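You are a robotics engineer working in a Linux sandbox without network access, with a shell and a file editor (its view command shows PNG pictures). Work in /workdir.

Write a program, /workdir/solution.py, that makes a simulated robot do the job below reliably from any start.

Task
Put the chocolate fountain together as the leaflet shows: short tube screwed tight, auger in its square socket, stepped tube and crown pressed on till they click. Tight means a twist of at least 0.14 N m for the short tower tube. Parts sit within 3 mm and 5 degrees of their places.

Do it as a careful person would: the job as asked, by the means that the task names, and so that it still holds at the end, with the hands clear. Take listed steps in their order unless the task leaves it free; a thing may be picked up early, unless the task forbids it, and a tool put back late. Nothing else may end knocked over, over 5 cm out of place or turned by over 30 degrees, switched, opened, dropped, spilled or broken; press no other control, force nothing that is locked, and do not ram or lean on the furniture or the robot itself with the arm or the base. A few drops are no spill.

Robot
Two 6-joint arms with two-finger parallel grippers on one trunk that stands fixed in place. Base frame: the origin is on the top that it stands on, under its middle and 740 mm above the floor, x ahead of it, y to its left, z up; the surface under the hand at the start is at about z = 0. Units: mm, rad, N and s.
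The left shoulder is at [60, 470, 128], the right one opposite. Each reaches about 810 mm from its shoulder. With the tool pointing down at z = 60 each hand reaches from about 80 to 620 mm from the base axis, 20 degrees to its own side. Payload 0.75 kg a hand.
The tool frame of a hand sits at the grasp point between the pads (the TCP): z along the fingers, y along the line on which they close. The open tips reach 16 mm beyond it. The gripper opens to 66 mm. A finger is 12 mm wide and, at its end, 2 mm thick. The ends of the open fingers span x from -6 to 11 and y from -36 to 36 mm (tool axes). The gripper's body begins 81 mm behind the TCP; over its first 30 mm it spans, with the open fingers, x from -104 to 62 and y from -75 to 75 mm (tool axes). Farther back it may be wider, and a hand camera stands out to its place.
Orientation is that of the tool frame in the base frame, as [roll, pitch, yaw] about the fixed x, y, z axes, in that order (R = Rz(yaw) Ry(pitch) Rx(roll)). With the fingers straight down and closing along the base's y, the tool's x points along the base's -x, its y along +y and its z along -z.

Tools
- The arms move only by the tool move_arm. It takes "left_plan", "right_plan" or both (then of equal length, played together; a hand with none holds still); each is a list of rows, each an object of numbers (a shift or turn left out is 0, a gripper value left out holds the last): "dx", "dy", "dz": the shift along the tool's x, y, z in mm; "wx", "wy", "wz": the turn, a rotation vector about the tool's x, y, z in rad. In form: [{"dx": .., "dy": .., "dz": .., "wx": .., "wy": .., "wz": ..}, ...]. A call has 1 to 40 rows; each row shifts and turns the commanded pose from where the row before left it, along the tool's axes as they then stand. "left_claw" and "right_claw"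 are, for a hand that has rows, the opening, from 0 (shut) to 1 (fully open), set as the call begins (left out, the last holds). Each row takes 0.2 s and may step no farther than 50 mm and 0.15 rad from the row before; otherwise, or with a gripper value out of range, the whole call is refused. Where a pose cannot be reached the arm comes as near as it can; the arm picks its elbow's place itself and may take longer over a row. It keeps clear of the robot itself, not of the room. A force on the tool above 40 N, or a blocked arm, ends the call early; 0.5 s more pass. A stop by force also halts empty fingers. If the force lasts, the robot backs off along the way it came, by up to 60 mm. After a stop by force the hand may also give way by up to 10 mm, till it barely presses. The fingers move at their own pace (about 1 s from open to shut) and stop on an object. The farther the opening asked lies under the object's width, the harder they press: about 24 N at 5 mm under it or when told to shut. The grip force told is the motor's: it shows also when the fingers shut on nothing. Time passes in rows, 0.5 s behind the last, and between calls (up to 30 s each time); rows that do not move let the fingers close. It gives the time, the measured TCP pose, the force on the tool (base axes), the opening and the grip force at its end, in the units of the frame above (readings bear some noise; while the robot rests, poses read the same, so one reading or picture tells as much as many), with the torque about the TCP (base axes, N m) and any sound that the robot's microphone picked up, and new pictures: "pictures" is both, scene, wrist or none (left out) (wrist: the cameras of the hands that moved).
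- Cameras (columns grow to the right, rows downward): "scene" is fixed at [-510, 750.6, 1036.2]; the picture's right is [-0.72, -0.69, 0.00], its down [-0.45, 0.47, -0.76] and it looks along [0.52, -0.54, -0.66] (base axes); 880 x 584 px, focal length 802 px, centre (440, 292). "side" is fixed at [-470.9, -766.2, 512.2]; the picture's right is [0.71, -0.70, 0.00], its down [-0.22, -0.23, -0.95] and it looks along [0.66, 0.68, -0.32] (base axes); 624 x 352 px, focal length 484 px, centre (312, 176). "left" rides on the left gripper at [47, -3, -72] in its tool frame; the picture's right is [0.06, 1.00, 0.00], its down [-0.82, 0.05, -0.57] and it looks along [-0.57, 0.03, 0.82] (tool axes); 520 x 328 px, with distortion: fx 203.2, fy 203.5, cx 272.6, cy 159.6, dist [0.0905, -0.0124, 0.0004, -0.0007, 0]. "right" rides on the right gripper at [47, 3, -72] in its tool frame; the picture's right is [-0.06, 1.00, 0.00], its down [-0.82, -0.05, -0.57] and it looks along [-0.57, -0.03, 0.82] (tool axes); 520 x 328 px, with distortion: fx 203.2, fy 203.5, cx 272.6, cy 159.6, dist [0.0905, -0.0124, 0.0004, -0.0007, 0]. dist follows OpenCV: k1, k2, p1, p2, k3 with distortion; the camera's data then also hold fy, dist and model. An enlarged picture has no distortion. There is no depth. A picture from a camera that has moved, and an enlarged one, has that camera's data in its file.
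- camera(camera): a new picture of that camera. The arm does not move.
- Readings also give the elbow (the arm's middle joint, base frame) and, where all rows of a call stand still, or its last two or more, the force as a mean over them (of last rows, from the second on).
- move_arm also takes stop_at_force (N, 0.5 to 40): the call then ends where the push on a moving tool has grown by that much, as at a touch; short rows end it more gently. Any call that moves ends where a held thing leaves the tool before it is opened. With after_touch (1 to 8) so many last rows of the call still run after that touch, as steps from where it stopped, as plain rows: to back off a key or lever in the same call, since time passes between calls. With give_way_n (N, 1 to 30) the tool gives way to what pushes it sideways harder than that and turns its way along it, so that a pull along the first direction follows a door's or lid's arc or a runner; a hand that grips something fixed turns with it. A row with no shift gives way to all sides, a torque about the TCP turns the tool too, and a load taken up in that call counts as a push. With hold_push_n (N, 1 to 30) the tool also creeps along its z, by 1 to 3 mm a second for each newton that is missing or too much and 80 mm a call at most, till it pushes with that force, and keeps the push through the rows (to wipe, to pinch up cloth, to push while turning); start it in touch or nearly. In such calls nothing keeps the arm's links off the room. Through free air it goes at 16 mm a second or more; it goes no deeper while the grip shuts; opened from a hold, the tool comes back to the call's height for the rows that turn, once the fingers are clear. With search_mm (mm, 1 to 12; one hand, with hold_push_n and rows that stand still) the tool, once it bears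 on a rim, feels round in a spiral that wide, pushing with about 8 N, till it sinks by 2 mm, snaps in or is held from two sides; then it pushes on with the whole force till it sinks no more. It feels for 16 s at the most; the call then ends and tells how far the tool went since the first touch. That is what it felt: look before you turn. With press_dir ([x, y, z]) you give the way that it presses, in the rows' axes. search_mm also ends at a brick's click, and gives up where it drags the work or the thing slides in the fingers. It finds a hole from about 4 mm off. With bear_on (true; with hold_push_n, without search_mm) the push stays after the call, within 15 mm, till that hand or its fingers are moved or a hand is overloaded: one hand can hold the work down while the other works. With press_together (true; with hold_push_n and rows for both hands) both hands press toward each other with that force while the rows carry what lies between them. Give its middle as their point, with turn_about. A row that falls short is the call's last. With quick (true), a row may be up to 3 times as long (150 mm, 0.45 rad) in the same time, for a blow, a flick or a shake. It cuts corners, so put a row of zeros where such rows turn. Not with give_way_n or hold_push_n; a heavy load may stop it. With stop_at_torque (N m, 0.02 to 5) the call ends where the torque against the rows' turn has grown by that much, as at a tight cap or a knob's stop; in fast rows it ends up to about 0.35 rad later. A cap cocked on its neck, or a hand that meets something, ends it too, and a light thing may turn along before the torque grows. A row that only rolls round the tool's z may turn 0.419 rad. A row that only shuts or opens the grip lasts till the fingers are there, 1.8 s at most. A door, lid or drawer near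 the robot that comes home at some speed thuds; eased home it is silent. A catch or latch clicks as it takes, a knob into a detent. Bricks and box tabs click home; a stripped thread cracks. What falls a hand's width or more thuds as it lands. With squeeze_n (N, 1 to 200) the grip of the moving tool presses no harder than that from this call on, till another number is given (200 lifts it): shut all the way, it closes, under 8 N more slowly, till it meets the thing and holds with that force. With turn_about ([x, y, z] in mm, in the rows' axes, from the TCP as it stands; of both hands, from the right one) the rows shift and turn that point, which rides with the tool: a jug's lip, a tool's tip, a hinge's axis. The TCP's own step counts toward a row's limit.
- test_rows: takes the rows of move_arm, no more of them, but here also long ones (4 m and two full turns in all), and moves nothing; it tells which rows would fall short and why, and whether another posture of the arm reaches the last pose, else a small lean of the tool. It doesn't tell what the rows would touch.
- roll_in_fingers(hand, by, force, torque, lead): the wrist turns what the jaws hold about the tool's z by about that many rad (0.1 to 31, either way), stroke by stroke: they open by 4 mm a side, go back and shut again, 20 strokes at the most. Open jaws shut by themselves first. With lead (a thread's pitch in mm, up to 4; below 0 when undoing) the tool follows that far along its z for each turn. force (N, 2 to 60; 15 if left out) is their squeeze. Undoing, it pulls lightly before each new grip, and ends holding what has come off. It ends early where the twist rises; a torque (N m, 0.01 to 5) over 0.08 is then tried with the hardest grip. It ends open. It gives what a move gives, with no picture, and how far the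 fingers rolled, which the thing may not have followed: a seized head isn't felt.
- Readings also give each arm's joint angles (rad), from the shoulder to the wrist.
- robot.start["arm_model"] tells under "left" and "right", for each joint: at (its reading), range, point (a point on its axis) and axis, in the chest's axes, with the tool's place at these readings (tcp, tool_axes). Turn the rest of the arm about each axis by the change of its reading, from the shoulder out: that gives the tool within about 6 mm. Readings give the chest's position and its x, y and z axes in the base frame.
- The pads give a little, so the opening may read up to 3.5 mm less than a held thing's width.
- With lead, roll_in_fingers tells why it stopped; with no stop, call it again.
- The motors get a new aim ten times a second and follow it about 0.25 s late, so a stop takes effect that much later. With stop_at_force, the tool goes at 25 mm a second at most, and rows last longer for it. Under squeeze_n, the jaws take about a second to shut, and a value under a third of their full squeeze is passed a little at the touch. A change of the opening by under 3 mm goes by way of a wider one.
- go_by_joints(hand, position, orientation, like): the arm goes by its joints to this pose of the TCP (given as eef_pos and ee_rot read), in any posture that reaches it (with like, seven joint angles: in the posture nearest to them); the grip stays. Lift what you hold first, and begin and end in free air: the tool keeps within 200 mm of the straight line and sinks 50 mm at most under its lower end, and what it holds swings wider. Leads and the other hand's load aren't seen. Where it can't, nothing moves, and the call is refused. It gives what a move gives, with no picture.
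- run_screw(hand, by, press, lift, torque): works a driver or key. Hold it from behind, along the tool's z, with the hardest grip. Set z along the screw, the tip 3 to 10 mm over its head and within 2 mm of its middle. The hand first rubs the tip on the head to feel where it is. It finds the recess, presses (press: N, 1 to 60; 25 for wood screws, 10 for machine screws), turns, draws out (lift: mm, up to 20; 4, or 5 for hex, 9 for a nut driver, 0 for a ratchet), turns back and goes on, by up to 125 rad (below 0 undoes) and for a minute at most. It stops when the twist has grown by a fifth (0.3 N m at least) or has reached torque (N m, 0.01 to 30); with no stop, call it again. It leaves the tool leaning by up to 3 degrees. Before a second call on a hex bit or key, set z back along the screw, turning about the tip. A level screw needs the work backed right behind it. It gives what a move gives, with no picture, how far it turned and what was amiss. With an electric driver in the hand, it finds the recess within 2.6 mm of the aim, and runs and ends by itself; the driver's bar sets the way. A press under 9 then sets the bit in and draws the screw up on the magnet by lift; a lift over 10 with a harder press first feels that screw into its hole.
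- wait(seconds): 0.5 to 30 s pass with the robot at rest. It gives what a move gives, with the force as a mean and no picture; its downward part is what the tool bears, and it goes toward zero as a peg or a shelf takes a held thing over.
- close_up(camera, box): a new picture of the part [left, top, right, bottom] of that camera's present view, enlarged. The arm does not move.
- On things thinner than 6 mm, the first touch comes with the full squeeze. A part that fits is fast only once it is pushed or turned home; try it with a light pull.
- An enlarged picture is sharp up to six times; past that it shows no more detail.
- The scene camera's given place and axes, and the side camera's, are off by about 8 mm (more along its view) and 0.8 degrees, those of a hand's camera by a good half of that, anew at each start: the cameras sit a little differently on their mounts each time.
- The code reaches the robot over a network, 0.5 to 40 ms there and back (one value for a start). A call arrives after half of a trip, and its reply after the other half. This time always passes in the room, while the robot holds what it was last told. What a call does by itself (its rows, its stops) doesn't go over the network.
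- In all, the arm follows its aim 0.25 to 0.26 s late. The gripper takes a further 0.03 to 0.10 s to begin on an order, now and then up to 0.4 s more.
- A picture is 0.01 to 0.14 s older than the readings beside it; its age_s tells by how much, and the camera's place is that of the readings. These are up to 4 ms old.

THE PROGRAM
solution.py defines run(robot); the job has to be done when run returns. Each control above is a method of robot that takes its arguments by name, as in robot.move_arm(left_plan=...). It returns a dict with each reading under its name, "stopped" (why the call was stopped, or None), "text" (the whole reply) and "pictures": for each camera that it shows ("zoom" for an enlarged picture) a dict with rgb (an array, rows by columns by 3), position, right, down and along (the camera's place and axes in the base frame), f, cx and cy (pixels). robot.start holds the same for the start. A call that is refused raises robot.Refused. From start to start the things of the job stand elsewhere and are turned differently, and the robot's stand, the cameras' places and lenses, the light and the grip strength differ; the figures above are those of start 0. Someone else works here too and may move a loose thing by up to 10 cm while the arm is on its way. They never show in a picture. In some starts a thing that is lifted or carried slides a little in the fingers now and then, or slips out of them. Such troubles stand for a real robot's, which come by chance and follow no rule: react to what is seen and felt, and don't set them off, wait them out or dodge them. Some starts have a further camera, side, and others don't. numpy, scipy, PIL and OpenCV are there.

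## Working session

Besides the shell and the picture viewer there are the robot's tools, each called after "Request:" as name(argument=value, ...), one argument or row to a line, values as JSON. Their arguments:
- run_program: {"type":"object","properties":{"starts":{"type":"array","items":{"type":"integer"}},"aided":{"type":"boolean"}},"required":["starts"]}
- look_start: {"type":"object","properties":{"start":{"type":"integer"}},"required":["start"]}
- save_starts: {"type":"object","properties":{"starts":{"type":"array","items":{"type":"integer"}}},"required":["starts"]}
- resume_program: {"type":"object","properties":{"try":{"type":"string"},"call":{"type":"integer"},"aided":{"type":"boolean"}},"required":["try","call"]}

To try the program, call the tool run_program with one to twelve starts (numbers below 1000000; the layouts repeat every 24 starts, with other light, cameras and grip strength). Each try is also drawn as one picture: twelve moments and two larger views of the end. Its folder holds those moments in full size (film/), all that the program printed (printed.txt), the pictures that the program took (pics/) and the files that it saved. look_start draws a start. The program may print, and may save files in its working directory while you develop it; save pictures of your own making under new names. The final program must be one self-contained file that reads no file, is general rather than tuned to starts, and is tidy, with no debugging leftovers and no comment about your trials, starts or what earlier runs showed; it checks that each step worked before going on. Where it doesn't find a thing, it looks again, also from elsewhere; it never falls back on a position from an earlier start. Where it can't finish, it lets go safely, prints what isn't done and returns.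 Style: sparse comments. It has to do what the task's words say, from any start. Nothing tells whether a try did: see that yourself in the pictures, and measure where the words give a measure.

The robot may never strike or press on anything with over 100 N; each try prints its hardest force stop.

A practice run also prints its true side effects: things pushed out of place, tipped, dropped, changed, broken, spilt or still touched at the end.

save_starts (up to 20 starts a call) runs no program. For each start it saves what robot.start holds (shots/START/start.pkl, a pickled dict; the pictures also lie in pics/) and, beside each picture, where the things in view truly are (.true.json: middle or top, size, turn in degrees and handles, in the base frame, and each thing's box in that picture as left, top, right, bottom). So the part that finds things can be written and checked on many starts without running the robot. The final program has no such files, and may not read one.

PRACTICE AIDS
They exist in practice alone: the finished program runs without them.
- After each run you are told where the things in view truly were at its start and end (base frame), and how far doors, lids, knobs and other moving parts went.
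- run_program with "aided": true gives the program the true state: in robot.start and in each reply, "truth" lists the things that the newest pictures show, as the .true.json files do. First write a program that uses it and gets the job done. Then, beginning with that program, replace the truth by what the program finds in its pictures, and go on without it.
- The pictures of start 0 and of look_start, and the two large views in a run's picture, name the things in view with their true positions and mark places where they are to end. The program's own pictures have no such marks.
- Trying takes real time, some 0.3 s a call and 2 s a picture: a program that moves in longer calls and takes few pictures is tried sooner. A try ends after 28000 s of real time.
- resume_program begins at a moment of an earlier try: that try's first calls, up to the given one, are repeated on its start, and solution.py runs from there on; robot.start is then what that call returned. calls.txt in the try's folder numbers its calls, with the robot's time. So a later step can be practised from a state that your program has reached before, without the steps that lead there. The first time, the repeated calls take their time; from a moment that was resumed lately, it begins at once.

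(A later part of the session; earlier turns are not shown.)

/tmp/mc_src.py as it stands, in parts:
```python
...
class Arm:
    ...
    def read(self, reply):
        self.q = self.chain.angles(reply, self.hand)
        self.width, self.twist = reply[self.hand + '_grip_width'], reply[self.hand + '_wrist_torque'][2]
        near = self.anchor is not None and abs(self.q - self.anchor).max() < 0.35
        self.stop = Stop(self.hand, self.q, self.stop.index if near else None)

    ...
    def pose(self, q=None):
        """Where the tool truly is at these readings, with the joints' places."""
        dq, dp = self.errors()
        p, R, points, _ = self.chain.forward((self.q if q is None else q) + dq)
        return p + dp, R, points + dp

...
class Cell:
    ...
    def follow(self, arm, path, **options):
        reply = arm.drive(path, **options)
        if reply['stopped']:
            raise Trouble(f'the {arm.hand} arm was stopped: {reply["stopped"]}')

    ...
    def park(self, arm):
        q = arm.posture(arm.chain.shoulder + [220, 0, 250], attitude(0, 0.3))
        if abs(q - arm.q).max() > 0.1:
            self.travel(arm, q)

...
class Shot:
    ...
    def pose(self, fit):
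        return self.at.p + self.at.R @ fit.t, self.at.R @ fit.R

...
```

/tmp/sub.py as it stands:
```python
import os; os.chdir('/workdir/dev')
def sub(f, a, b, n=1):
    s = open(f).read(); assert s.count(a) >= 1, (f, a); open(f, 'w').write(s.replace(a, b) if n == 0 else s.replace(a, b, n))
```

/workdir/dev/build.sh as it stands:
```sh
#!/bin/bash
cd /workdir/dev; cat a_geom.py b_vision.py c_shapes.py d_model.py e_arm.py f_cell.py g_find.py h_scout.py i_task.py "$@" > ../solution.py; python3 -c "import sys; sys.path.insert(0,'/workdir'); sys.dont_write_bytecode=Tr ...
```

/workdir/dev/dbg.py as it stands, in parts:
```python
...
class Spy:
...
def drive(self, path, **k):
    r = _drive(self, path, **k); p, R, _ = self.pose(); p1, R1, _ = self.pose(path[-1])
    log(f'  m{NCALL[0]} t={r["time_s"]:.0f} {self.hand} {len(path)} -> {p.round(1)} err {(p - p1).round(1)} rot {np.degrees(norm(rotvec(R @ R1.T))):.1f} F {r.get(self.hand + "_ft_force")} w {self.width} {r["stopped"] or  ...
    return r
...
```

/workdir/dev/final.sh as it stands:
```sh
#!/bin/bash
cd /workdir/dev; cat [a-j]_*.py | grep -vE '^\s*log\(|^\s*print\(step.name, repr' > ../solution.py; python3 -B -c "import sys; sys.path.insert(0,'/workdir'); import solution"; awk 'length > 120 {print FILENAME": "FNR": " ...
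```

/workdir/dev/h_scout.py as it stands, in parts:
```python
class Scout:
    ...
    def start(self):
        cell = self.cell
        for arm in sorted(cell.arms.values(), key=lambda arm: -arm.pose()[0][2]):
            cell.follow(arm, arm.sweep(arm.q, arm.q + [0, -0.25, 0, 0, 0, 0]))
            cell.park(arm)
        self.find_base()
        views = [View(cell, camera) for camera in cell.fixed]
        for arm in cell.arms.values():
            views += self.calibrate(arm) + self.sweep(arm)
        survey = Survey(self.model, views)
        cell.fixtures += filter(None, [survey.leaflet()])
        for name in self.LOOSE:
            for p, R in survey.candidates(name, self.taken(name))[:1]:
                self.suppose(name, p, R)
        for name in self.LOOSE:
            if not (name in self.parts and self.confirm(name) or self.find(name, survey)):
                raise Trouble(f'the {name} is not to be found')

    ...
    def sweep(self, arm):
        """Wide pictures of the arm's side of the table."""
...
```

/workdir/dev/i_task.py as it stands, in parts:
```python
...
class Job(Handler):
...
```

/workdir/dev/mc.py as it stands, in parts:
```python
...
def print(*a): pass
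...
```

```bash
cd /workdir/dev; cat ../runs/029_start20/printed.txt | head -3; python3 - <<'EOF'
exec(open('/tmp/sub.py').read())
sub('h_scout.py', """            cell.follow(arm, arm.sweep(arm.q, arm.q + [0, -0.25, 0, 0, 0, 0]))
""", """            bend = max(0.8 - arm.q[2], 0)
            cell.follow(arm, arm.sweep(arm.q, arm.q + [0, -0.25 - bend / 2, bend, 0, -bend / 2, 0]))
""")
EOF
cat > x20.py <<'EOF'


def run(robot):
    job = Job(Spy(robot)); cell = job.cell
    for arm in sorted(cell.arms.values(), key=lambda arm: -arm.pose()[0][2]):
        bend = max(0.8 - arm.q[2], 0); q0 = arm.q
        path = arm.sweep(arm.q, arm.q + [0, -0.25 - bend / 2, bend, 0, -bend / 2, 0])
        print(arm.hand, q0, [arm.pose(q)[0].round().tolist() for q in [q0] + path])
        r = arm.drive(path); print(r['stopped'], r[arm.hand + '_ft_force'], arm.q - path[-1])
        cell.park(arm)
EOF
./build.sh dbg.py x20.py
```

```text
The short tube is tightened with 0.46 N m.
The short tube is in place.
The auger is in place.
```

Request:
run_program(
  starts=[20,1003,1011,1007,1016],
  aided=true,
)

```text
start 20: the program ran to its end; ended at 9 s after 4 calls; force stops 0; side effects: none; picture: runs/041_start20/film.png
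truly, at the start (base frame, mm): fountain auger middle [162.0, -157.0, 101.0], turned -115.0 degrees; large fountain tier middle [355.0, 386.0, 21.0], turned -170.0 degrees; middle fountain tier middle [506.0, -244.0, 19.0], turned 83.0 degrees; small fountain tier middle [287.0, -383.0, 17.0], turned -173.0 degrees; short tower tube middle [184.0, -261.0, 38.0], turned 98.0 degrees; stepped tower tube middle [259.0, 202.0, 56.0], turned 79.0 degrees; fountain crown middle [158.0, 331.0, 16.0], turned 94.0 degrees; fountain base middle [300.0, 50.0, 52.0], turned -90.0 degrees; auger stand middle [162.0, -157.0, 11.0], turned -115.0 degrees; fountain leaflet middle [577.0, 349.0, 133.0], turned -92.0 degrees
truly, at the end (base frame, mm): fountain auger middle [162.0, -157.0, 101.0], turned -115.0 degrees; large fountain tier middle [355.0, 386.0, 21.0], turned -170.0 degrees; middle fountain tier middle [506.0, -244.0, 19.0], turned 83.0 degrees; small fountain tier middle [287.0, -383.0, 17.0], turned -173.0 degrees; short tower tube middle [184.0, -261.0, 38.0], turned 98.0 degrees; stepped tower tube middle [259.0, 202.0, 56.0], turned 79.0 degrees; fountain crown middle [158.0, 331.0, 16.0], turned 94.0 degrees; fountain leaflet middle [577.0, 349.0, 133.0], turned -92.0 degrees
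right [0.69 0.07 1.42 0.   1.67 0.69] [[349.0, -230.0, 248.0], [340.0, -237.0, 279.0], [330.0, -246.0, 308.0], [317.0, -256.0, 337.0]]
None [3.0, 3.0, -1.7] [-0. -0.  0.  0.  0. -0.]
left [ 0.97  0.8   0.24 -0.    2.12  0.96] [[350.0, 49.0, 245.0], [344.0, 58.0, 276.0], [335.0, 70.0, 304.0], [325.0, 85.0, 329.0], [313.0, 102.0, 350.0]]
None [9.6, -13.5, 11.8] [ 0. -0.  0.  0. -0. -0.]

start 1003: the program ran to its end; ended at 9 s after 4 calls; force stops 0; side effects: none; picture: runs/041_start1003/film.png
truly, at the start (base frame, mm): fountain auger middle [257.0, -214.0, 101.0], turned -87.0 degrees; large fountain tier middle [339.0, 223.0, 21.0], turned 178.0 degrees; middle fountain tier middle [426.0, -215.0, 19.0], turned -178.0 degrees; small fountain tier middle [461.0, -459.0, 17.0], turned -40.0 degrees; short tower tube middle [1.0, -211.0, 38.0], turned 167.0 degrees; stepped tower tube middle [120.0, 158.0, 56.0], turned 175.0 degrees; fountain crown middle [198.0, 418.0, 16.0], turned 44.0 degrees; fountain base middle [300.0, 0.0, 52.0], turned -90.0 degrees; auger stand middle [257.0, -214.0, 11.0], turned -87.0 degrees; fountain leaflet middle [577.0, 307.0, 133.0], turned -92.0 degrees
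truly, at the end (base frame, mm): fountain auger middle [257.0, -214.0, 101.0], turned -87.0 degrees; large fountain tier middle [339.0, 223.0, 21.0], turned 178.0 degrees; middle fountain tier middle [426.0, -215.0, 19.0], turned -178.0 degrees; small fountain tier middle [461.0, -459.0, 17.0], turned -40.0 degrees; short tower tube middle [1.0, -211.0, 38.0], turned 167.0 degrees; stepped tower tube middle [120.0, 158.0, 56.0], turned 175.0 degrees; fountain crown middle [198.0, 418.0, 16.0], turned 44.0 degrees; fountain leaflet middle [577.0, 307.0, 133.0], turned -92.0 degrees; auger stand middle [257.0, -214.0, 11.0], turned -87.0 degrees
right [ 0.69  0.08  1.41 -0.    1.67  0.69] [[350.0, -228.0, 247.0], [342.0, -235.0, 278.0], [331.0, -244.0, 308.0], [319.0, -255.0, 337.0]]
None [2.3, 0.7, -1.6] [ 0.   -0.    0.   -0.    0.01  0.01]
left [0.97 0.71 0.41 0.   2.04 0.96] [[349.0, 52.0, 245.0], [342.0, 62.0, 275.0], [334.0, 74.0, 303.0], [324.0, 88.0, 328.0], [313.0, 103.0, 351.0]]
None [9.0, -13.0, 11.0] [ 0.    0.   -0.01 -0.    0.01  0.  ]

start 1011: the program ran to its end; ended at 8 s after 4 calls; force stops 0; side effects: none; picture: runs/041_start1011/film.png
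truly, at the start (base frame, mm): fountain auger middle [87.0, -116.0, 101.0], turned -75.0 degrees; large fountain tier middle [287.0, 288.0, 21.0], turned -105.0 degrees; middle fountain tier middle [478.0, -182.0, 19.0], turned 80.0 degrees; small fountain tier middle [207.0, -153.0, 17.0], turned 7.0 degrees; short tower tube middle [157.0, -295.0, 38.0], turned -137.0 degrees; stepped tower tube middle [100.0, 46.0, 56.0], turned -96.0 degrees; fountain crown middle [107.0, 172.0, 16.0], turned 89.0 degrees; fountain base middle [300.0, 50.0, 52.0], turned -90.0 degrees; auger stand middle [87.0, -116.0, 11.0], turned -75.0 degrees; fountain leaflet middle [573.0, 246.0, 133.0], turned -88.0 degrees
truly, at the end (base frame, mm): fountain auger middle [87.0, -116.0, 101.0], turned -75.0 degrees; large fountain tier middle [287.0, 288.0, 21.0], turned -105.0 degrees; middle fountain tier middle [478.0, -182.0, 19.0], turned 80.0 degrees; small fountain tier middle [207.0, -153.0, 17.0], turned 7.0 degrees; short tower tube middle [157.0, -295.0, 38.0], turned -137.0 degrees; stepped tower tube middle [100.0, 46.0, 56.0], turned -96.0 degrees; fountain crown middle [107.0, 172.0, 16.0], turned 89.0 degrees
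right [ 0.4   0.05  1.44 -0.    1.67  0.39] [[402.0, -327.0, 247.0], [392.0, -332.0, 278.0], [379.0, -337.0, 307.0], [364.0, -343.0, 335.0]]
None [4.5, 2.6, 1.3] [ 0. -0.  0. -0.  0.  0.]
left [1.11 0.72 0.4  0.   2.04 1.1 ] [[289.0, 15.0, 245.0], [283.0, 26.0, 275.0], [277.0, 38.0, 302.0], [269.0, 54.0, 328.0], [261.0, 71.0, 351.0]]
None [6.4, -13.6, 10.8] [ 0.    0.01 -0.01  0.    0.01 -0.  ]

start 1007: the program ran to its end; ended at 8 s after 4 calls; force stops 0; side effects: none; picture: runs/041_start1007/film.png
truly, at the start (base frame, mm): fountain auger middle [194.0, -369.0, 101.0], turned -92.0 degrees; large fountain tier middle [177.0, 173.0, 21.0], turned 151.0 degrees; middle fountain tier middle [337.0, -295.0, 19.0], turned -48.0 degrees; small fountain tier middle [426.0, -488.0, 17.0], turned -61.0 degrees; short tower tube middle [148.0, -98.0, 38.0], turned 146.0 degrees; stepped tower tube middle [494.0, -81.0, 56.0], turned -155.0 degrees; fountain crown middle [223.0, 372.0, 16.0], turned -6.0 degrees; fountain base middle [300.0, -50.0, 52.0], turned -90.0 degrees; auger stand middle [194.0, -369.0, 11.0], turned -92.0 degrees; fountain leaflet middle [521.0, 309.0, 133.0], turned -79.0 degrees
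truly, at the end (base frame, mm): fountain auger middle [194.0, -369.0, 101.0], turned -92.0 degrees; large fountain tier middle [177.0, 173.0, 21.0], turned 151.0 degrees; middle fountain tier middle [337.0, -295.0, 19.0], turned -48.0 degrees; small fountain tier middle [426.0, -488.0, 17.0], turned -61.0 degrees; short tower tube middle [148.0, -98.0, 38.0], turned 146.0 degrees; stepped tower tube middle [494.0, -81.0, 56.0], turned -155.0 degrees; fountain crown middle [223.0, 372.0, 16.0], turned -6.0 degrees; auger stand middle [194.0, -369.0, 11.0], turned -92.0 degrees; fountain leaflet middle [521.0, 309.0, 133.0], turned -79.0 degrees
right [ 0.44 -0.17  1.48  0.    1.85  0.44] [[326.0, -345.0, 311.0], [311.0, -352.0, 335.0], [295.0, -360.0, 358.0], [277.0, -368.0, 378.0]]
None [2.3, -1.1, -2.5] [-0.01 -0.01  0.01  0.   -0.   -0.  ]
left [1.1  0.68 0.47 0.   2.01 1.09] [[288.0, 19.0, 245.0], [282.0, 29.0, 274.0], [276.0, 41.0, 302.0], [269.0, 56.0, 327.0], [261.0, 72.0, 351.0]]
None [6.8, -14.4, 10.0] [ 0.   -0.02  0.03 -0.   -0.01  0.  ]

start 1016: the program ran to its end; ended at 8 s after 4 calls; force stops 0; side effects: none; picture: runs/041_start1016/film.png
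truly, at the start (base frame, mm): fountain auger middle [197.0, -263.0, 101.0], turned -86.0 degrees; large fountain tier middle [348.0, 347.0, 21.0], turned -153.0 degrees; middle fountain tier middle [390.0, -210.0, 19.0], turned 36.0 degrees; small fountain tier middle [259.0, -435.0, 17.0], turned -57.0 degrees; short tower tube middle [167.0, -152.0, 38.0], turned -178.0 degrees; stepped tower tube middle [210.0, 529.0, 56.0], turned -34.0 degrees; fountain crown middle [178.0, 305.0, 16.0], turned -30.0 degrees; fountain base middle [300.0, 50.0, 52.0], turned -90.0 degrees; auger stand middle [197.0, -263.0, 11.0], turned -86.0 degrees; fountain leaflet middle [596.0, 303.0, 133.0], turned -89.0 degrees
truly, at the end (base frame, mm): fountain auger middle [197.0, -263.0, 101.0], turned -86.0 degrees; large fountain tier middle [348.0, 347.0, 21.0], turned -153.0 degrees; middle fountain tier middle [390.0, -210.0, 19.0], turned 36.0 degrees; small fountain tier middle [259.0, -435.0, 17.0], turned -57.0 degrees; short tower tube middle [167.0, -152.0, 38.0], turned -178.0 degrees; stepped tower tube middle [210.0, 529.0, 56.0], turned -34.0 degrees; fountain crown middle [178.0, 305.0, 16.0], turned -30.0 degrees; auger stand middle [197.0, -263.0, 11.0], turned -86.0 degrees
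right [0.52 0.05 1.44 0.   1.67 0.51] [[382.0, -287.0, 247.0], [372.0, -292.0, 277.0], [361.0, -299.0, 307.0], [347.0, -307.0, 335.0]]
None [4.0, 0.8, 1.5] [-0.01 -0.   -0.    0.    0.   -0.01]
left [0.96 0.67 0.5  0.   2.   0.96] [[348.0, 56.0, 244.0], [342.0, 66.0, 274.0], [334.0, 77.0, 301.0], [325.0, 90.0, 327.0], [314.0, 105.0, 351.0]]
None [8.1, -12.2, 11.0] [ 0.    0.   -0.   -0.    0.01 -0.  ]
```

```bash
cd /workdir/dev; ./final.sh
```

```text
2087 ../solution.py
```

Request:
run_program(
  starts=[97,81,82,83,84,85,86,87,88,90,91,93],
)

```text
start 97: the program ran to its end; ended at 698 s after 469 calls; force stops 0; side effects: none; picture: runs/042_start97/film.png
truly, at the start (base frame, mm): fountain auger middle [159.0, -334.0, 101.0], turned -114.0 degrees; large fountain tier middle [347.0, 222.0, 21.0], turned -44.0 degrees; middle fountain tier middle [519.0, -161.0, 19.0], turned 16.0 degrees; small fountain tier middle [304.0, -304.0, 17.0], turned 10.0 degrees; short tower tube middle [90.0, -203.0, 38.0], turned -126.0 degrees; stepped tower tube middle [147.0, 256.0, 56.0], turned 92.0 degrees; fountain crown middle [294.0, 397.0, 16.0], turned 128.0 degrees; fountain base middle [300.0, 0.0, 52.0], turned -90.0 degrees; auger stand middle [159.0, -334.0, 11.0], turned -114.0 degrees; fountain leaflet middle [585.0, 317.0, 133.0], turned -91.0 degrees
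truly, at the end (base frame, mm): fountain auger middle [300.0, 1.0, 174.0], turned -90.0 degrees; large fountain tier middle [300.0, 0.0, 128.0], turned -102.0 degrees; middle fountain tier middle [300.0, 1.0, 174.0], turned 63.0 degrees; small fountain tier middle [300.0, 1.0, 214.0], turned 99.0 degrees; short tower tube middle [300.0, 0.0, 116.0], turned 41.0 degrees; stepped tower tube middle [300.0, 0.0, 197.0], turned 4.0 degrees; fountain crown middle [300.0, 0.0, 257.0], turned -20.0 degrees; auger stand middle [158.0, -336.0, 11.0], turned -114.0 degrees; fountain leaflet middle [585.0, 317.0, 133.0], turned -91.0 degrees
The short tube is tightened with 0.47 N m.
The short tube is in place.
The auger is in place.
Setback with the large tier: the large tier is not where it was.
The large tier is in place.
The stepped tube is in place.
The middle tier is in place.
The small tier is in place.
The crown is in place.

start 81: the program ran to its end; ended at 675 s after 459 calls; force stops 0; side effects: none; picture: runs/042_start81/film.png
truly, at the start (base frame, mm): fountain auger middle [135.0, -332.0, 101.0], turned -111.0 degrees; large fountain tier middle [315.0, 212.0, 21.0], turned 80.0 degrees; middle fountain tier middle [458.0, -283.0, 19.0], turned -86.0 degrees; small fountain tier middle [297.0, -368.0, 17.0], turned 71.0 degrees; short tower tube middle [272.0, -257.0, 38.0], turned 174.0 degrees; stepped tower tube middle [159.0, 159.0, 56.0], turned -27.0 degrees; fountain crown middle [197.0, 358.0, 16.0], turned -79.0 degrees; auger stand middle [135.0, -332.0, 11.0], turned -111.0 degrees; fountain leaflet middle [557.0, 173.0, 133.0], turned -102.0 degrees; fountain base middle [300.0, -50.0, 52.0], turned -90.0 degrees
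truly, at the end (base frame, mm): fountain auger middle [300.0, -50.0, 174.0], turned -91.0 degrees; large fountain tier middle [300.0, -50.0, 128.0], turned 109.0 degrees; middle fountain tier middle [301.0, -50.0, 174.0], turned -27.0 degrees; small fountain tier middle [300.0, -49.0, 214.0], turned -169.0 degrees; short tower tube middle [300.0, -50.0, 116.0], turned 9.0 degrees; stepped tower tube middle [300.0, -50.0, 197.0], turned -87.0 degrees; fountain crown middle [300.0, -50.0, 257.0], turned 116.0 degrees; auger stand middle [134.0, -334.0, 11.0], turned -111.0 degrees
The short tube is tightened with 0.28 N m.
The short tube is in place.
The auger is in place.
The large tier is in place.
The stepped tube is in place.
The middle tier is in place.
The small tier is in place.
The crown is in place.

start 82: the program ran to its end; ended at 747 s after 517 calls; force stops 0; side effects: none; picture: runs/042_start82/film.png
truly, at the start (base frame, mm): fountain auger middle [213.0, -309.0, 101.0], turned -97.0 degrees; large fountain tier middle [296.0, 342.0, 21.0], turned -76.0 degrees; middle fountain tier middle [486.0, -152.0, 19.0], turned 7.0 degrees; small fountain tier middle [443.0, -392.0, 17.0], turned -43.0 degrees; short tower tube middle [146.0, -151.0, 38.0], turned 157.0 degrees; stepped tower tube middle [112.0, 162.0, 56.0], turned -128.0 degrees; fountain crown middle [114.0, 341.0, 16.0], turned 97.0 degrees; fountain base middle [300.0, 0.0, 52.0], turned -90.0 degrees; auger stand middle [213.0, -309.0, 11.0], turned -97.0 degrees; fountain leaflet middle [579.0, 186.0, 133.0], turned -88.0 degrees
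truly, at the end (base frame, mm): fountain auger middle [300.0, 0.0, 174.0], turned -90.0 degrees; large fountain tier middle [300.0, 0.0, 128.0], turned -152.0 degrees; middle fountain tier middle [300.0, 0.0, 174.0], turned 8.0 degrees; small fountain tier middle [300.0, 1.0, 214.0], turned 76.0 degrees; short tower tube middle [300.0, 0.0, 116.0], turned -51.0 degrees; stepped tower tube middle [300.0, 0.0, 197.0], turned -45.0 degrees; fountain crown middle [300.0, 0.0, 257.0], turned -53.0 degrees; auger stand middle [212.0, -311.0, 11.0], turned -97.0 degrees
The short tube is tightened with 0.28 N m.
The short tube is in place.
The auger is in place.
The large tier is in place.
The stepped tube is in place.
The middle tier is in place.
The small tier is in place.
The crown is in place.

start 83: the program ran to its end; ended at 676 s after 468 calls; force stops 0; side effects: none; picture: runs/042_start83/film.png
truly, at the start (base frame, mm): fountain auger middle [230.0, -256.0, 101.0], turned -90.0 degrees; large fountain tier middle [316.0, 206.0, 21.0], turned 167.0 degrees; middle fountain tier middle [472.0, -218.0, 19.0], turned -97.0 degrees; small fountain tier middle [518.0, -398.0, 17.0], turned 89.0 degrees; short tower tube middle [462.0, -14.0, 38.0], turned -144.0 degrees; stepped tower tube middle [248.0, 410.0, 56.0], turned 171.0 degrees; fountain crown middle [139.0, 176.0, 16.0], turned 20.0 degrees; fountain base middle [300.0, 0.0, 52.0], turned -90.0 degrees; auger stand middle [230.0, -256.0, 11.0], turned -90.0 degrees; fountain leaflet middle [585.0, 339.0, 133.0], turned -93.0 degrees
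truly, at the end (base frame, mm): fountain auger middle [300.0, 0.0, 174.0], turned -90.0 degrees; large fountain tier middle [300.0, 0.0, 128.0], turned -162.0 degrees; middle fountain tier middle [300.0, 0.0, 174.0], turned -37.0 degrees; small fountain tier middle [300.0, 0.0, 214.0], turned -151.0 degrees; stepped tower tube middle [300.0, 0.0, 197.0], turned 42.0 degrees; fountain crown middle [300.0, 0.0, 257.0], turned 127.0 degrees; auger stand middle [228.0, -256.0, 11.0], turned -90.0 degrees; fountain leaflet middle [585.0, 339.0, 133.0], turned -93.0 degrees
The short tube is tightened with 0.33 N m.
The short tube is in place.
The auger is in place.
The large tier is in place.
The stepped tube is in place.
The middle tier is in place.
The small tier is in place.
The crown is in place.

start 84: the program ran to its end; ended at 679 s after 463 calls; force stops 0; side effects: none; picture: runs/042_start84/film.png
truly, at the start (base frame, mm): fountain auger middle [178.0, -197.0, 101.0], turned -84.0 degrees; large fountain tier middle [217.0, 292.0, 21.0], turned -178.0 degrees; middle fountain tier middle [329.0, -192.0, 19.0], turned 166.0 degrees; small fountain tier middle [221.0, -349.0, 17.0], turned 153.0 degrees; short tower tube middle [54.0, -167.0, 38.0], turned -48.0 degrees; stepped tower tube middle [89.0, 66.0, 56.0], turned -107.0 degrees; fountain crown middle [343.0, 220.0, 16.0], turned 153.0 degrees; fountain base middle [250.0, 50.0, 52.0], turned -90.0 degrees; auger stand middle [178.0, -197.0, 11.0], turned -84.0 degrees; fountain leaflet middle [527.0, 354.0, 133.0], turned -90.0 degrees
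truly, at the end (base frame, mm): fountain auger middle [250.0, 50.0, 174.0], turned -89.0 degrees; large fountain tier middle [250.0, 50.0, 128.0], turned 120.0 degrees; middle fountain tier middle [249.0, 50.0, 174.0], turned 120.0 degrees; small fountain tier middle [251.0, 51.0, 214.0], turned -90.0 degrees; short tower tube middle [250.0, 50.0, 116.0], turned 162.0 degrees; stepped tower tube middle [250.0, 50.0, 197.0], turned -90.0 degrees; fountain crown middle [250.0, 50.0, 257.0], turned -162.0 degrees; fountain leaflet middle [527.0, 354.0, 133.0], turned -90.0 degrees
The short tube is tightened with 0.35 N m.
The short tube is in place.
The auger is in place.
The large tier is in place.
The stepped tube is in place.
The middle tier is in place.
The small tier is in place.
The crown is in place.

start 85: the program ran to its end; ended at 858 s after 536 calls; force stops 0; side effects: none; picture: runs/042_start85/film.png
truly, at the start (base frame, mm): fountain auger middle [223.0, -195.0, 101.0], turned -59.0 degrees; large fountain tier middle [342.0, 278.0, 21.0], turned -102.0 degrees; middle fountain tier middle [466.0, -148.0, 19.0], turned -127.0 degrees; small fountain tier middle [342.0, -388.0, 17.0], turned -73.0 degrees; short tower tube middle [57.0, -164.0, 38.0], turned 113.0 degrees; stepped tower tube middle [194.0, 296.0, 56.0], turned 4.0 degrees; fountain crown middle [319.0, 434.0, 16.0], turned -32.0 degrees; auger stand middle [223.0, -195.0, 11.0], turned -59.0 degrees; fountain base middle [250.0, 0.0, 52.0], turned -90.0 degrees; fountain leaflet middle [540.0, 302.0, 133.0], turned -90.0 degrees
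truly, at the end (base frame, mm): fountain auger middle [251.0, 0.0, 174.0], turned -89.0 degrees; large fountain tier middle [250.0, 0.0, 128.0], turned -99.0 degrees; middle fountain tier middle [250.0, 0.0, 174.0], turned -67.0 degrees; small fountain tier middle [251.0, 0.0, 214.0], turned 61.0 degrees; short tower tube middle [250.0, 0.0, 116.0], turned 148.0 degrees; stepped tower tube middle [250.0, 0.0, 197.0], turned -101.0 degrees; fountain crown middle [250.0, 0.0, 257.0], turned -117.0 degrees; fountain leaflet middle [540.0, 302.0, 133.0], turned -90.0 degrees
Setback with the short tube: a part has left the right hand.
The short tube is tightened with 0.67 N m.
The short tube is in place.
The auger is in place.
The large tier is in place.
The stepped tube is in place.
The middle tier is in place.
The small tier is in place.
Setback with the crown: the crown is not where it was.
The crown is in place.

start 86: the program ran to its end; ended at 1280 s after 672 calls; force stops 0; side effects: none; picture: runs/042_start86/film.png
truly, at the start (base frame, mm): fountain auger middle [270.0, -262.0, 101.0], turned -72.0 degrees; large fountain tier middle [254.0, 220.0, 21.0], turned -91.0 degrees; middle fountain tier middle [422.0, -214.0, 19.0], turned 42.0 degrees; small fountain tier middle [132.0, -286.0, 17.0], turned 14.0 degrees; short tower tube middle [221.0, -155.0, 38.0], turned 114.0 degrees; stepped tower tube middle [227.0, 396.0, 56.0], turned 53.0 degrees; fountain crown middle [45.0, 125.0, 16.0], turned -153.0 degrees; auger stand middle [270.0, -262.0, 11.0], turned -72.0 degrees; fountain leaflet middle [579.0, 330.0, 133.0], turned -89.0 degrees; fountain base middle [300.0, 0.0, 52.0], turned -90.0 degrees
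truly, at the end (base frame, mm): fountain auger middle [301.0, 0.0, 174.0], turned -91.0 degrees; large fountain tier middle [301.0, 0.0, 128.0], turned -120.0 degrees; middle fountain tier middle [300.0, 0.0, 174.0], turned 37.0 degrees; small fountain tier middle [300.0, 0.0, 214.0], turned -62.0 degrees; short tower tube middle [300.0, 0.0, 116.0], turned -89.0 degrees; stepped tower tube middle [300.0, 0.0, 197.0], turned -77.0 degrees; fountain crown middle [300.0, 0.0, 257.0], turned -40.0 degrees; auger stand middle [267.0, -263.0, 11.0], turned -72.0 degrees; fountain leaflet middle [579.0, 330.0, 133.0], turned -89.0 degrees
The short tube is tightened with 0.49 N m.
The short tube is in place.
The auger is in place.
Setback with the large tier: a part has left the left hand.
The large tier is in place.
The stepped tube is in place.
Setback with the middle tier: the middle tier is not where it was.
Setback with the middle tier: a part has left the right hand.
The middle tier is in place.
The small tier is in place.
Setback with the crown: a part has left the left hand.
Setback with the crown: a part has left the left hand.
The crown is in place.

start 87: the program ran to its end; ended at 728 s after 499 calls; force stops 0; side effects: none; picture: runs/042_start87/film.png
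truly, at the start (base frame, mm): fountain auger middle [257.0, -336.0, 101.0], turned -99.0 degrees; large fountain tier middle [289.0, 343.0, 21.0], turned -89.0 degrees; middle fountain tier middle [40.0, -175.0, 19.0], turned 42.0 degrees; small fountain tier middle [417.0, -263.0, 17.0], turned 75.0 degrees; short tower tube middle [95.0, -31.0, 38.0], turned 65.0 degrees; stepped tower tube middle [298.0, 161.0, 56.0], turned 20.0 degrees; fountain crown middle [62.0, 308.0, 16.0], turned 160.0 degrees; fountain base middle [300.0, -50.0, 52.0], turned -90.0 degrees; auger stand middle [257.0, -336.0, 11.0], turned -99.0 degrees; fountain leaflet middle [568.0, 214.0, 133.0], turned -89.0 degrees
truly, at the end (base frame, mm): fountain auger middle [300.0, -49.0, 174.0], turned -91.0 degrees; large fountain tier middle [300.0, -50.0, 128.0], turned -164.0 degrees; middle fountain tier middle [299.0, -50.0, 174.0], turned -31.0 degrees; small fountain tier middle [300.0, -50.0, 214.0], turned 165.0 degrees; short tower tube middle [300.0, -50.0, 116.0], turned -176.0 degrees; stepped tower tube middle [300.0, -50.0, 197.0], turned -55.0 degrees; fountain crown middle [300.0, -50.0, 257.0], turned 40.0 degrees; auger stand middle [257.0, -336.0, 11.0], turned -98.0 degrees
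The short tube is tightened with 0.41 N m.
The short tube is in place.
The auger is in place.
The large tier is in place.
The stepped tube is in place.
The middle tier is in place.
The small tier is in place.
The crown is in place.

start 88: the program ran to its end; ended at 685 s after 459 calls; force stops 0; side effects: none; picture: runs/042_start88/film.png
truly, at the start (base frame, mm): fountain auger middle [248.0, -187.0, 101.0], turned -100.0 degrees; large fountain tier middle [346.0, 228.0, 21.0], turned -5.0 degrees; middle fountain tier middle [456.0, -253.0, 19.0], turned 127.0 degrees; small fountain tier middle [222.0, -488.0, 17.0], turned -107.0 degrees; short tower tube middle [113.0, -61.0, 38.0], turned 85.0 degrees; stepped tower tube middle [150.0, 212.0, 56.0], turned 17.0 degrees; fountain crown middle [239.0, 509.0, 16.0], turned 97.0 degrees; fountain base middle [300.0, 0.0, 52.0], turned -90.0 degrees; auger stand middle [248.0, -187.0, 11.0], turned -100.0 degrees; fountain leaflet middle [575.0, 285.0, 133.0], turned -93.0 degrees
truly, at the end (base frame, mm): fountain auger middle [300.0, 0.0, 174.0], turned -90.0 degrees; large fountain tier middle [300.0, 0.0, 128.0], turned 8.0 degrees; middle fountain tier middle [301.0, 0.0, 174.0], turned -160.0 degrees; small fountain tier middle [300.0, 1.0, 214.0], turned 100.0 degrees; short tower tube middle [300.0, 0.0, 116.0], turned -105.0 degrees; stepped tower tube middle [300.0, 0.0, 197.0], turned 105.0 degrees; fountain crown middle [300.0, 0.0, 257.0], turned -70.0 degrees
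The short tube is tightened with 0.31 N m.
The short tube is in place.
The auger is in place.
Setback with the large tier: the large tier is not where it was.
The large tier is in place.
The stepped tube is in place.
The middle tier is in place.
The small tier is in place.
The crown is in place.

start 90: the program ran to its end; ended at 1304 s after 673 calls; force stops 0; side effects: none; picture: runs/042_start90/film.png
truly, at the start (base frame, mm): fountain auger middle [127.0, -285.0, 101.0], turned -77.0 degrees; large fountain tier middle [301.0, 262.0, 21.0], turned 103.0 degrees; middle fountain tier middle [327.0, -145.0, 19.0], turned 89.0 degrees; small fountain tier middle [380.0, -309.0, 17.0], turned 116.0 degrees; short tower tube middle [101.0, -145.0, 38.0], turned -75.0 degrees; stepped tower tube middle [122.0, 261.0, 56.0], turned 175.0 degrees; fountain crown middle [197.0, 406.0, 16.0], turned 1.0 degrees; fountain base middle [250.0, 50.0, 52.0], turned -90.0 degrees; auger stand middle [127.0, -285.0, 11.0], turned -77.0 degrees; fountain leaflet middle [550.0, 351.0, 133.0], turned -91.0 degrees
truly, at the end (base frame, mm): fountain auger middle [250.0, 50.0, 174.0], turned -87.0 degrees; large fountain tier middle [250.0, 49.0, 128.0], turned 116.0 degrees; middle fountain tier middle [250.0, 50.0, 174.0], turned 41.0 degrees; small fountain tier middle [250.0, 51.0, 214.0], turned -126.0 degrees; short tower tube middle [250.0, 50.0, 116.0], turned -154.0 degrees; stepped tower tube middle [250.0, 50.0, 197.0], turned -125.0 degrees; fountain crown middle [250.0, 50.0, 257.0], turned 180.0 degrees; fountain leaflet middle [550.0, 351.0, 133.0], turned -91.0 degrees; auger stand middle [129.0, -296.0, 11.0], turned -81.0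 degrees
Setback with the short tube: a part has left the right hand.
Setback with the short tube: a part has left the right hand.
Setback with the short tube: a part has left the right hand.
The short tube is tightened with 0.45 N m.
The short tube is in place.
Setback with the auger: the auger is not where it was.
The auger is in place.
The large tier is in place.
The stepped tube is in place.
The middle tier is in place.
The small tier is in place.
The crown is in place.

start 91: the program ran to its end; ended at 671 s after 458 calls; force stops 0; side effects: none; picture: runs/042_start91/film.png
truly, at the start (base frame, mm): fountain auger middle [257.0, -214.0, 101.0], turned -87.0 degrees; large fountain tier middle [339.0, 223.0, 21.0], turned 178.0 degrees; middle fountain tier middle [427.0, -215.0, 19.0], turned -178.0 degrees; small fountain tier middle [461.0, -459.0, 17.0], turned -40.0 degrees; short tower tube middle [1.0, -211.0, 38.0], turned 167.0 degrees; stepped tower tube middle [120.0, 158.0, 56.0], turned 175.0 degrees; fountain crown middle [198.0, 418.0, 16.0], turned 44.0 degrees; fountain base middle [300.0, 0.0, 52.0], turned -90.0 degrees; auger stand middle [257.0, -214.0, 11.0], turned -87.0 degrees; fountain leaflet middle [576.0, 308.0, 133.0], turned -92.0 degrees
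truly, at the end (base frame, mm): fountain auger middle [300.0, 1.0, 174.0], turned -90.0 degrees; large fountain tier middle [301.0, 0.0, 128.0], turned -153.0 degrees; middle fountain tier middle [300.0, 0.0, 174.0], turned -116.0 degrees; small fountain tier middle [300.0, 0.0, 214.0], turned 99.0 degrees; short tower tube middle [300.0, 0.0, 116.0], turned -58.0 degrees; stepped tower tube middle [300.0, 0.0, 197.0], turned -97.0 degrees; fountain crown middle [300.0, 0.0, 257.0], turned -148.0 degrees; fountain leaflet middle [576.0, 308.0, 133.0], turned -92.0 degrees
The short tube is tightened with 0.30 N m.
The short tube is in place.
The auger is in place.
The large tier is in place.
The stepped tube is in place.
The middle tier is in place.
The small tier is in place.
The crown is in place.

start 93: the program ran to its end; ended at 659 s after 451 calls; force stops 0; side effects: none; picture: runs/042_start93/film.png
truly, at the start (base frame, mm): fountain auger middle [104.0, -353.0, 101.0], turned -90.0 degrees; large fountain tier middle [182.0, 150.0, 21.0], turned -91.0 degrees; middle fountain tier middle [375.0, -239.0, 19.0], turned -97.0 degrees; small fountain tier middle [232.0, -285.0, 17.0], turned 70.0 degrees; short tower tube middle [19.0, -255.0, 38.0], turned 161.0 degrees; stepped tower tube middle [408.0, -16.0, 56.0], turned 129.0 degrees; fountain crown middle [328.0, 193.0, 16.0], turned 68.0 degrees; fountain leaflet middle [492.0, 324.0, 133.0], turned -90.0 degrees; auger stand middle [104.0, -353.0, 11.0], turned -90.0 degrees; fountain base middle [250.0, -50.0, 52.0], turned -90.0 degrees
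truly, at the end (base frame, mm): fountain auger middle [251.0, -50.0, 174.0], turned -90.0 degrees; large fountain tier middle [249.0, -51.0, 128.0], turned -137.0 degrees; middle fountain tier middle [250.0, -49.0, 174.0], turned -97.0 degrees; small fountain tier middle [250.0, -49.0, 214.0], turned 157.0 degrees; short tower tube middle [250.0, -50.0, 116.0], turned -48.0 degrees; stepped tower tube middle [250.0, -50.0, 197.0], turned 114.0 degrees; fountain crown middle [250.0, -50.0, 257.0], turned -39.0 degrees; fountain leaflet middle [492.0, 324.0, 133.0], turned -90.0 degrees; auger stand middle [104.0, -355.0, 11.0], turned -90.0 degrees
The short tube is tightened with 0.77 N m.
The short tube is in place.
The auger is in place.
The large tier is in place.
The stepped tube is in place.
The middle tier is in place.
The small tier is in place.
The crown is in place.
```

View /workdir/runs/042_start86/film.png

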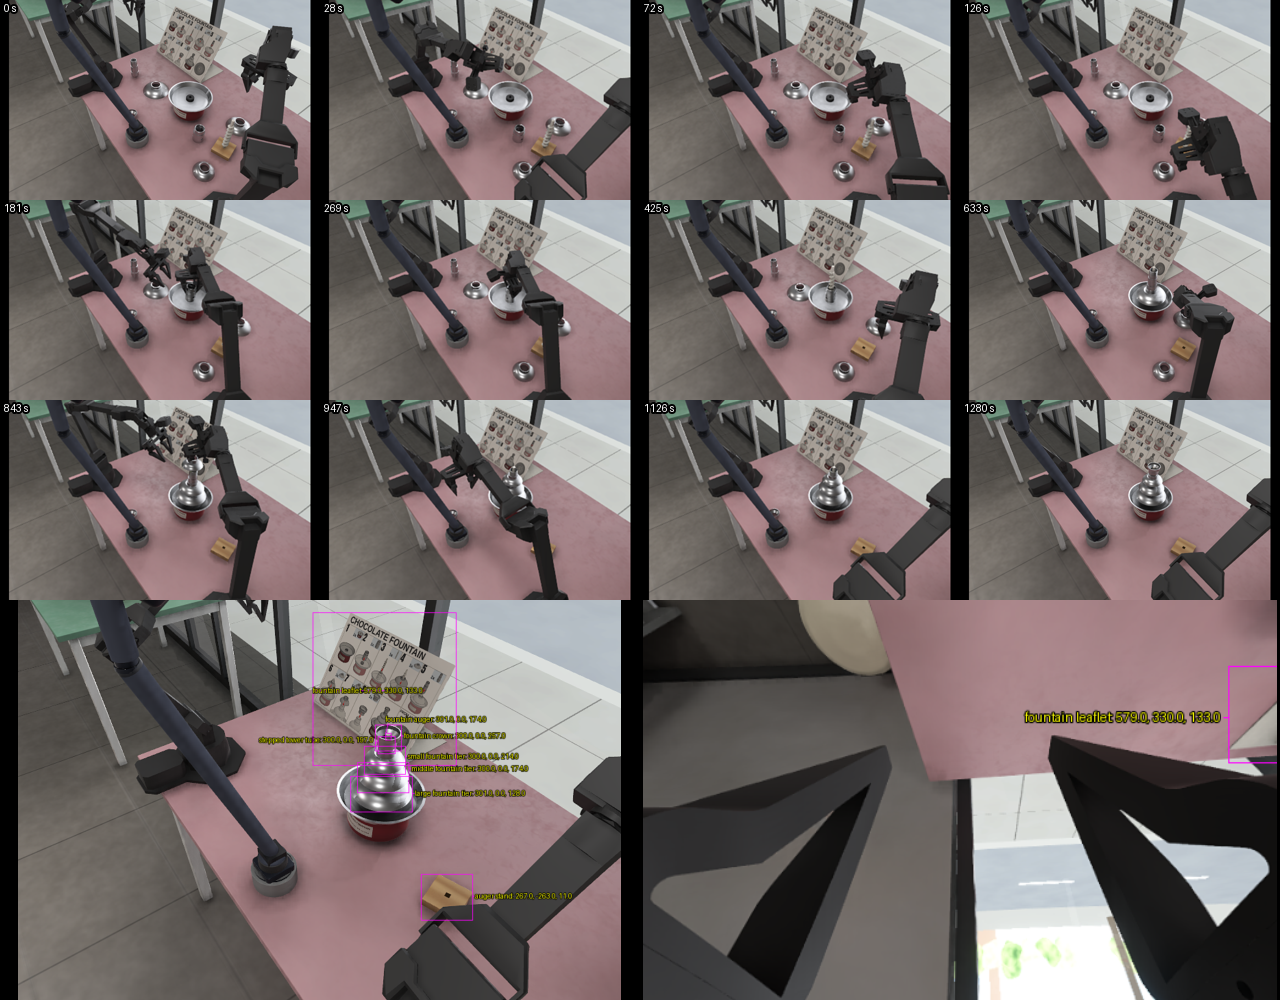

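View /workdir/runs/042_start90/film.png

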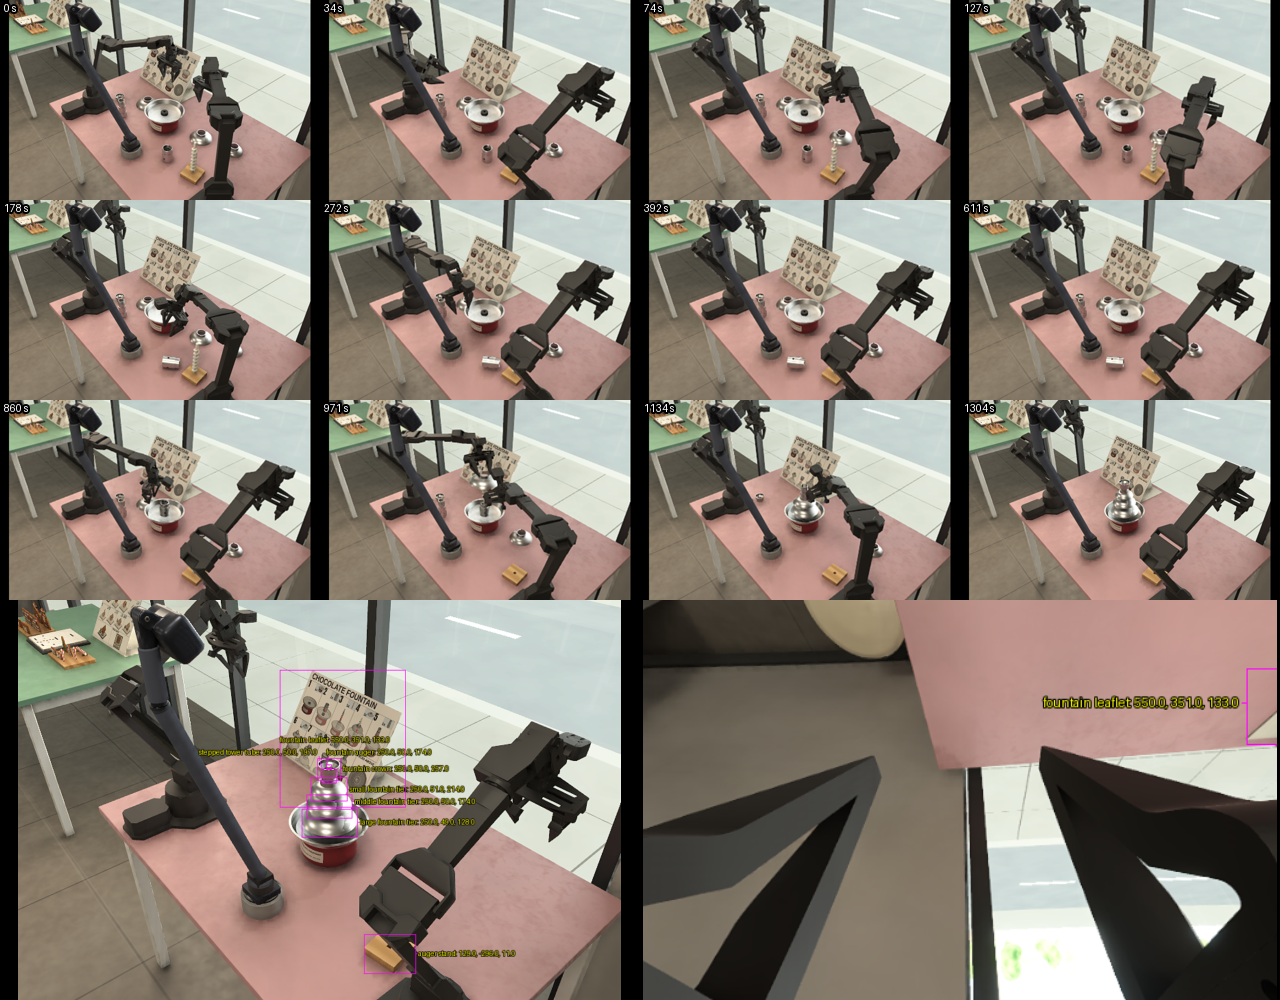

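```bash
cd /workdir; cmp solution.py runs/042_start93/solution.py && echo same; cp solution.py dev/old/c9/solution_042.py; sed -n 1,25p solution.py; echo ...; grep -nE 'open\(|pickle|truth|aided|debug|TODO|\blog\(|trial|imwrite|time\.sleep|run 0|start [0-9]' solution.py; echo '--- comments'; grep -n '#' solution.py; echo '--- prints'; grep -n 'print(' solution.py; python3 -m pyflakes solution.py 2>&1 | head
```

```text
same
"""Assembles the chocolate fountain with two arms.

Every part is recognised and measured by fitting its ring edges to the pictures. All those measurements go into
one least-squares model of the parts, the cameras and the arms' joint errors, which the motions are aimed by.
"""
from collections import namedtuple
from contextlib import suppress
from itertools import chain, combinations, cycle, islice, product

import cv2
import numpy as np
from numpy.lib.stride_tricks import sliding_window_view
from scipy.linalg import cho_factor, cho_solve
from scipy.ndimage import maximum_filter
from scipy.sparse.csgraph import connected_components
from scipy.spatial import ConvexHull, KDTree
from scipy.spatial.transform import Rotation

UP = np.array([0., 0., 1.])
EYE = np.eye(3)
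DOWN = np.diag([-1., 1., -1.])
DEG = np.pi / 180
HANDS = ('left', 'right')
RNG = np.random.default_rng(0)

...
272:    tint = np.log(level + 20) - np.log(level + 20).mean(2, keepdims=True)
1166:            score = np.exp(np.mean([np.log(self.response(*ring(r, z, 1))) for r, z in MARKS[name]], 0))
--- comments
97:# ---------------------------------------------------------------- pictures and edge fitting
291:# ---------------------------------------------------------------- shapes
502:# The robot's own bulk; the gripper and its shut fingers are in tool axes.
512:# ---------------------------------------------------------------- the arms' geometry and the model of the scene
527:        self.limits[[2, 4], 0] = 0.4, 0.15  # with a straight elbow or wrist, friction reads as a great force
690:# ---------------------------------------------------------------- moving an arm
837:# ---------------------------------------------------------------- the work cell: seeing, and moving clear of things
1028:# ---------------------------------------------------------------- searching the table
1032:# The rings (radius, height) by which each part shows from above.
1235:    # The camera's place for each calibrating look: back from the base, aside, height; and the hand's spin.
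1396:# ---------------------------------------------------------------- the steps, and ways to hold their parts
1398:# At a gate, the height low on the held part passes the height high on the named part.
1400:# A part goes to its seat held at a height and width with one of the pitches; it may be picked up by the spare bands.
1402:# A grip is the tool's pose in the part's frame; put is the tool's axes at the tower, if the grip serves there.
1422:JOINTS = {'stepped tube': 1, 'small tier': 1, 'crown': 2}  # how many joints have clicked by the end of these steps
1423:LEAD, FLIGHT = 3.2, 20  # mm for each turn of the short tube's thread and of the auger's screw
1559:# ---------------------------------------------------------------- picking up, handing over and setting down
1782:# ---------------------------------------------------------------- the assembly
--- prints
1919:                    print(f'The short tube is tightened with {max(peaks):.2f} N m.')
1948:                print('No click is heard, but the tower bears a full push and sinks no more.')
2046:                print(f'Setback with the {step.name}: {error}.')
2054:            print(f'Setback in looking round: {error}.')
2059:            print(f'The {step.name} is in place.')
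2087:        print(f'Stopped, as {error}. Not done:', ', '.join(step.name for step in STEPS if step.name not in job.done))
python3.13: No module named pyflakes
```

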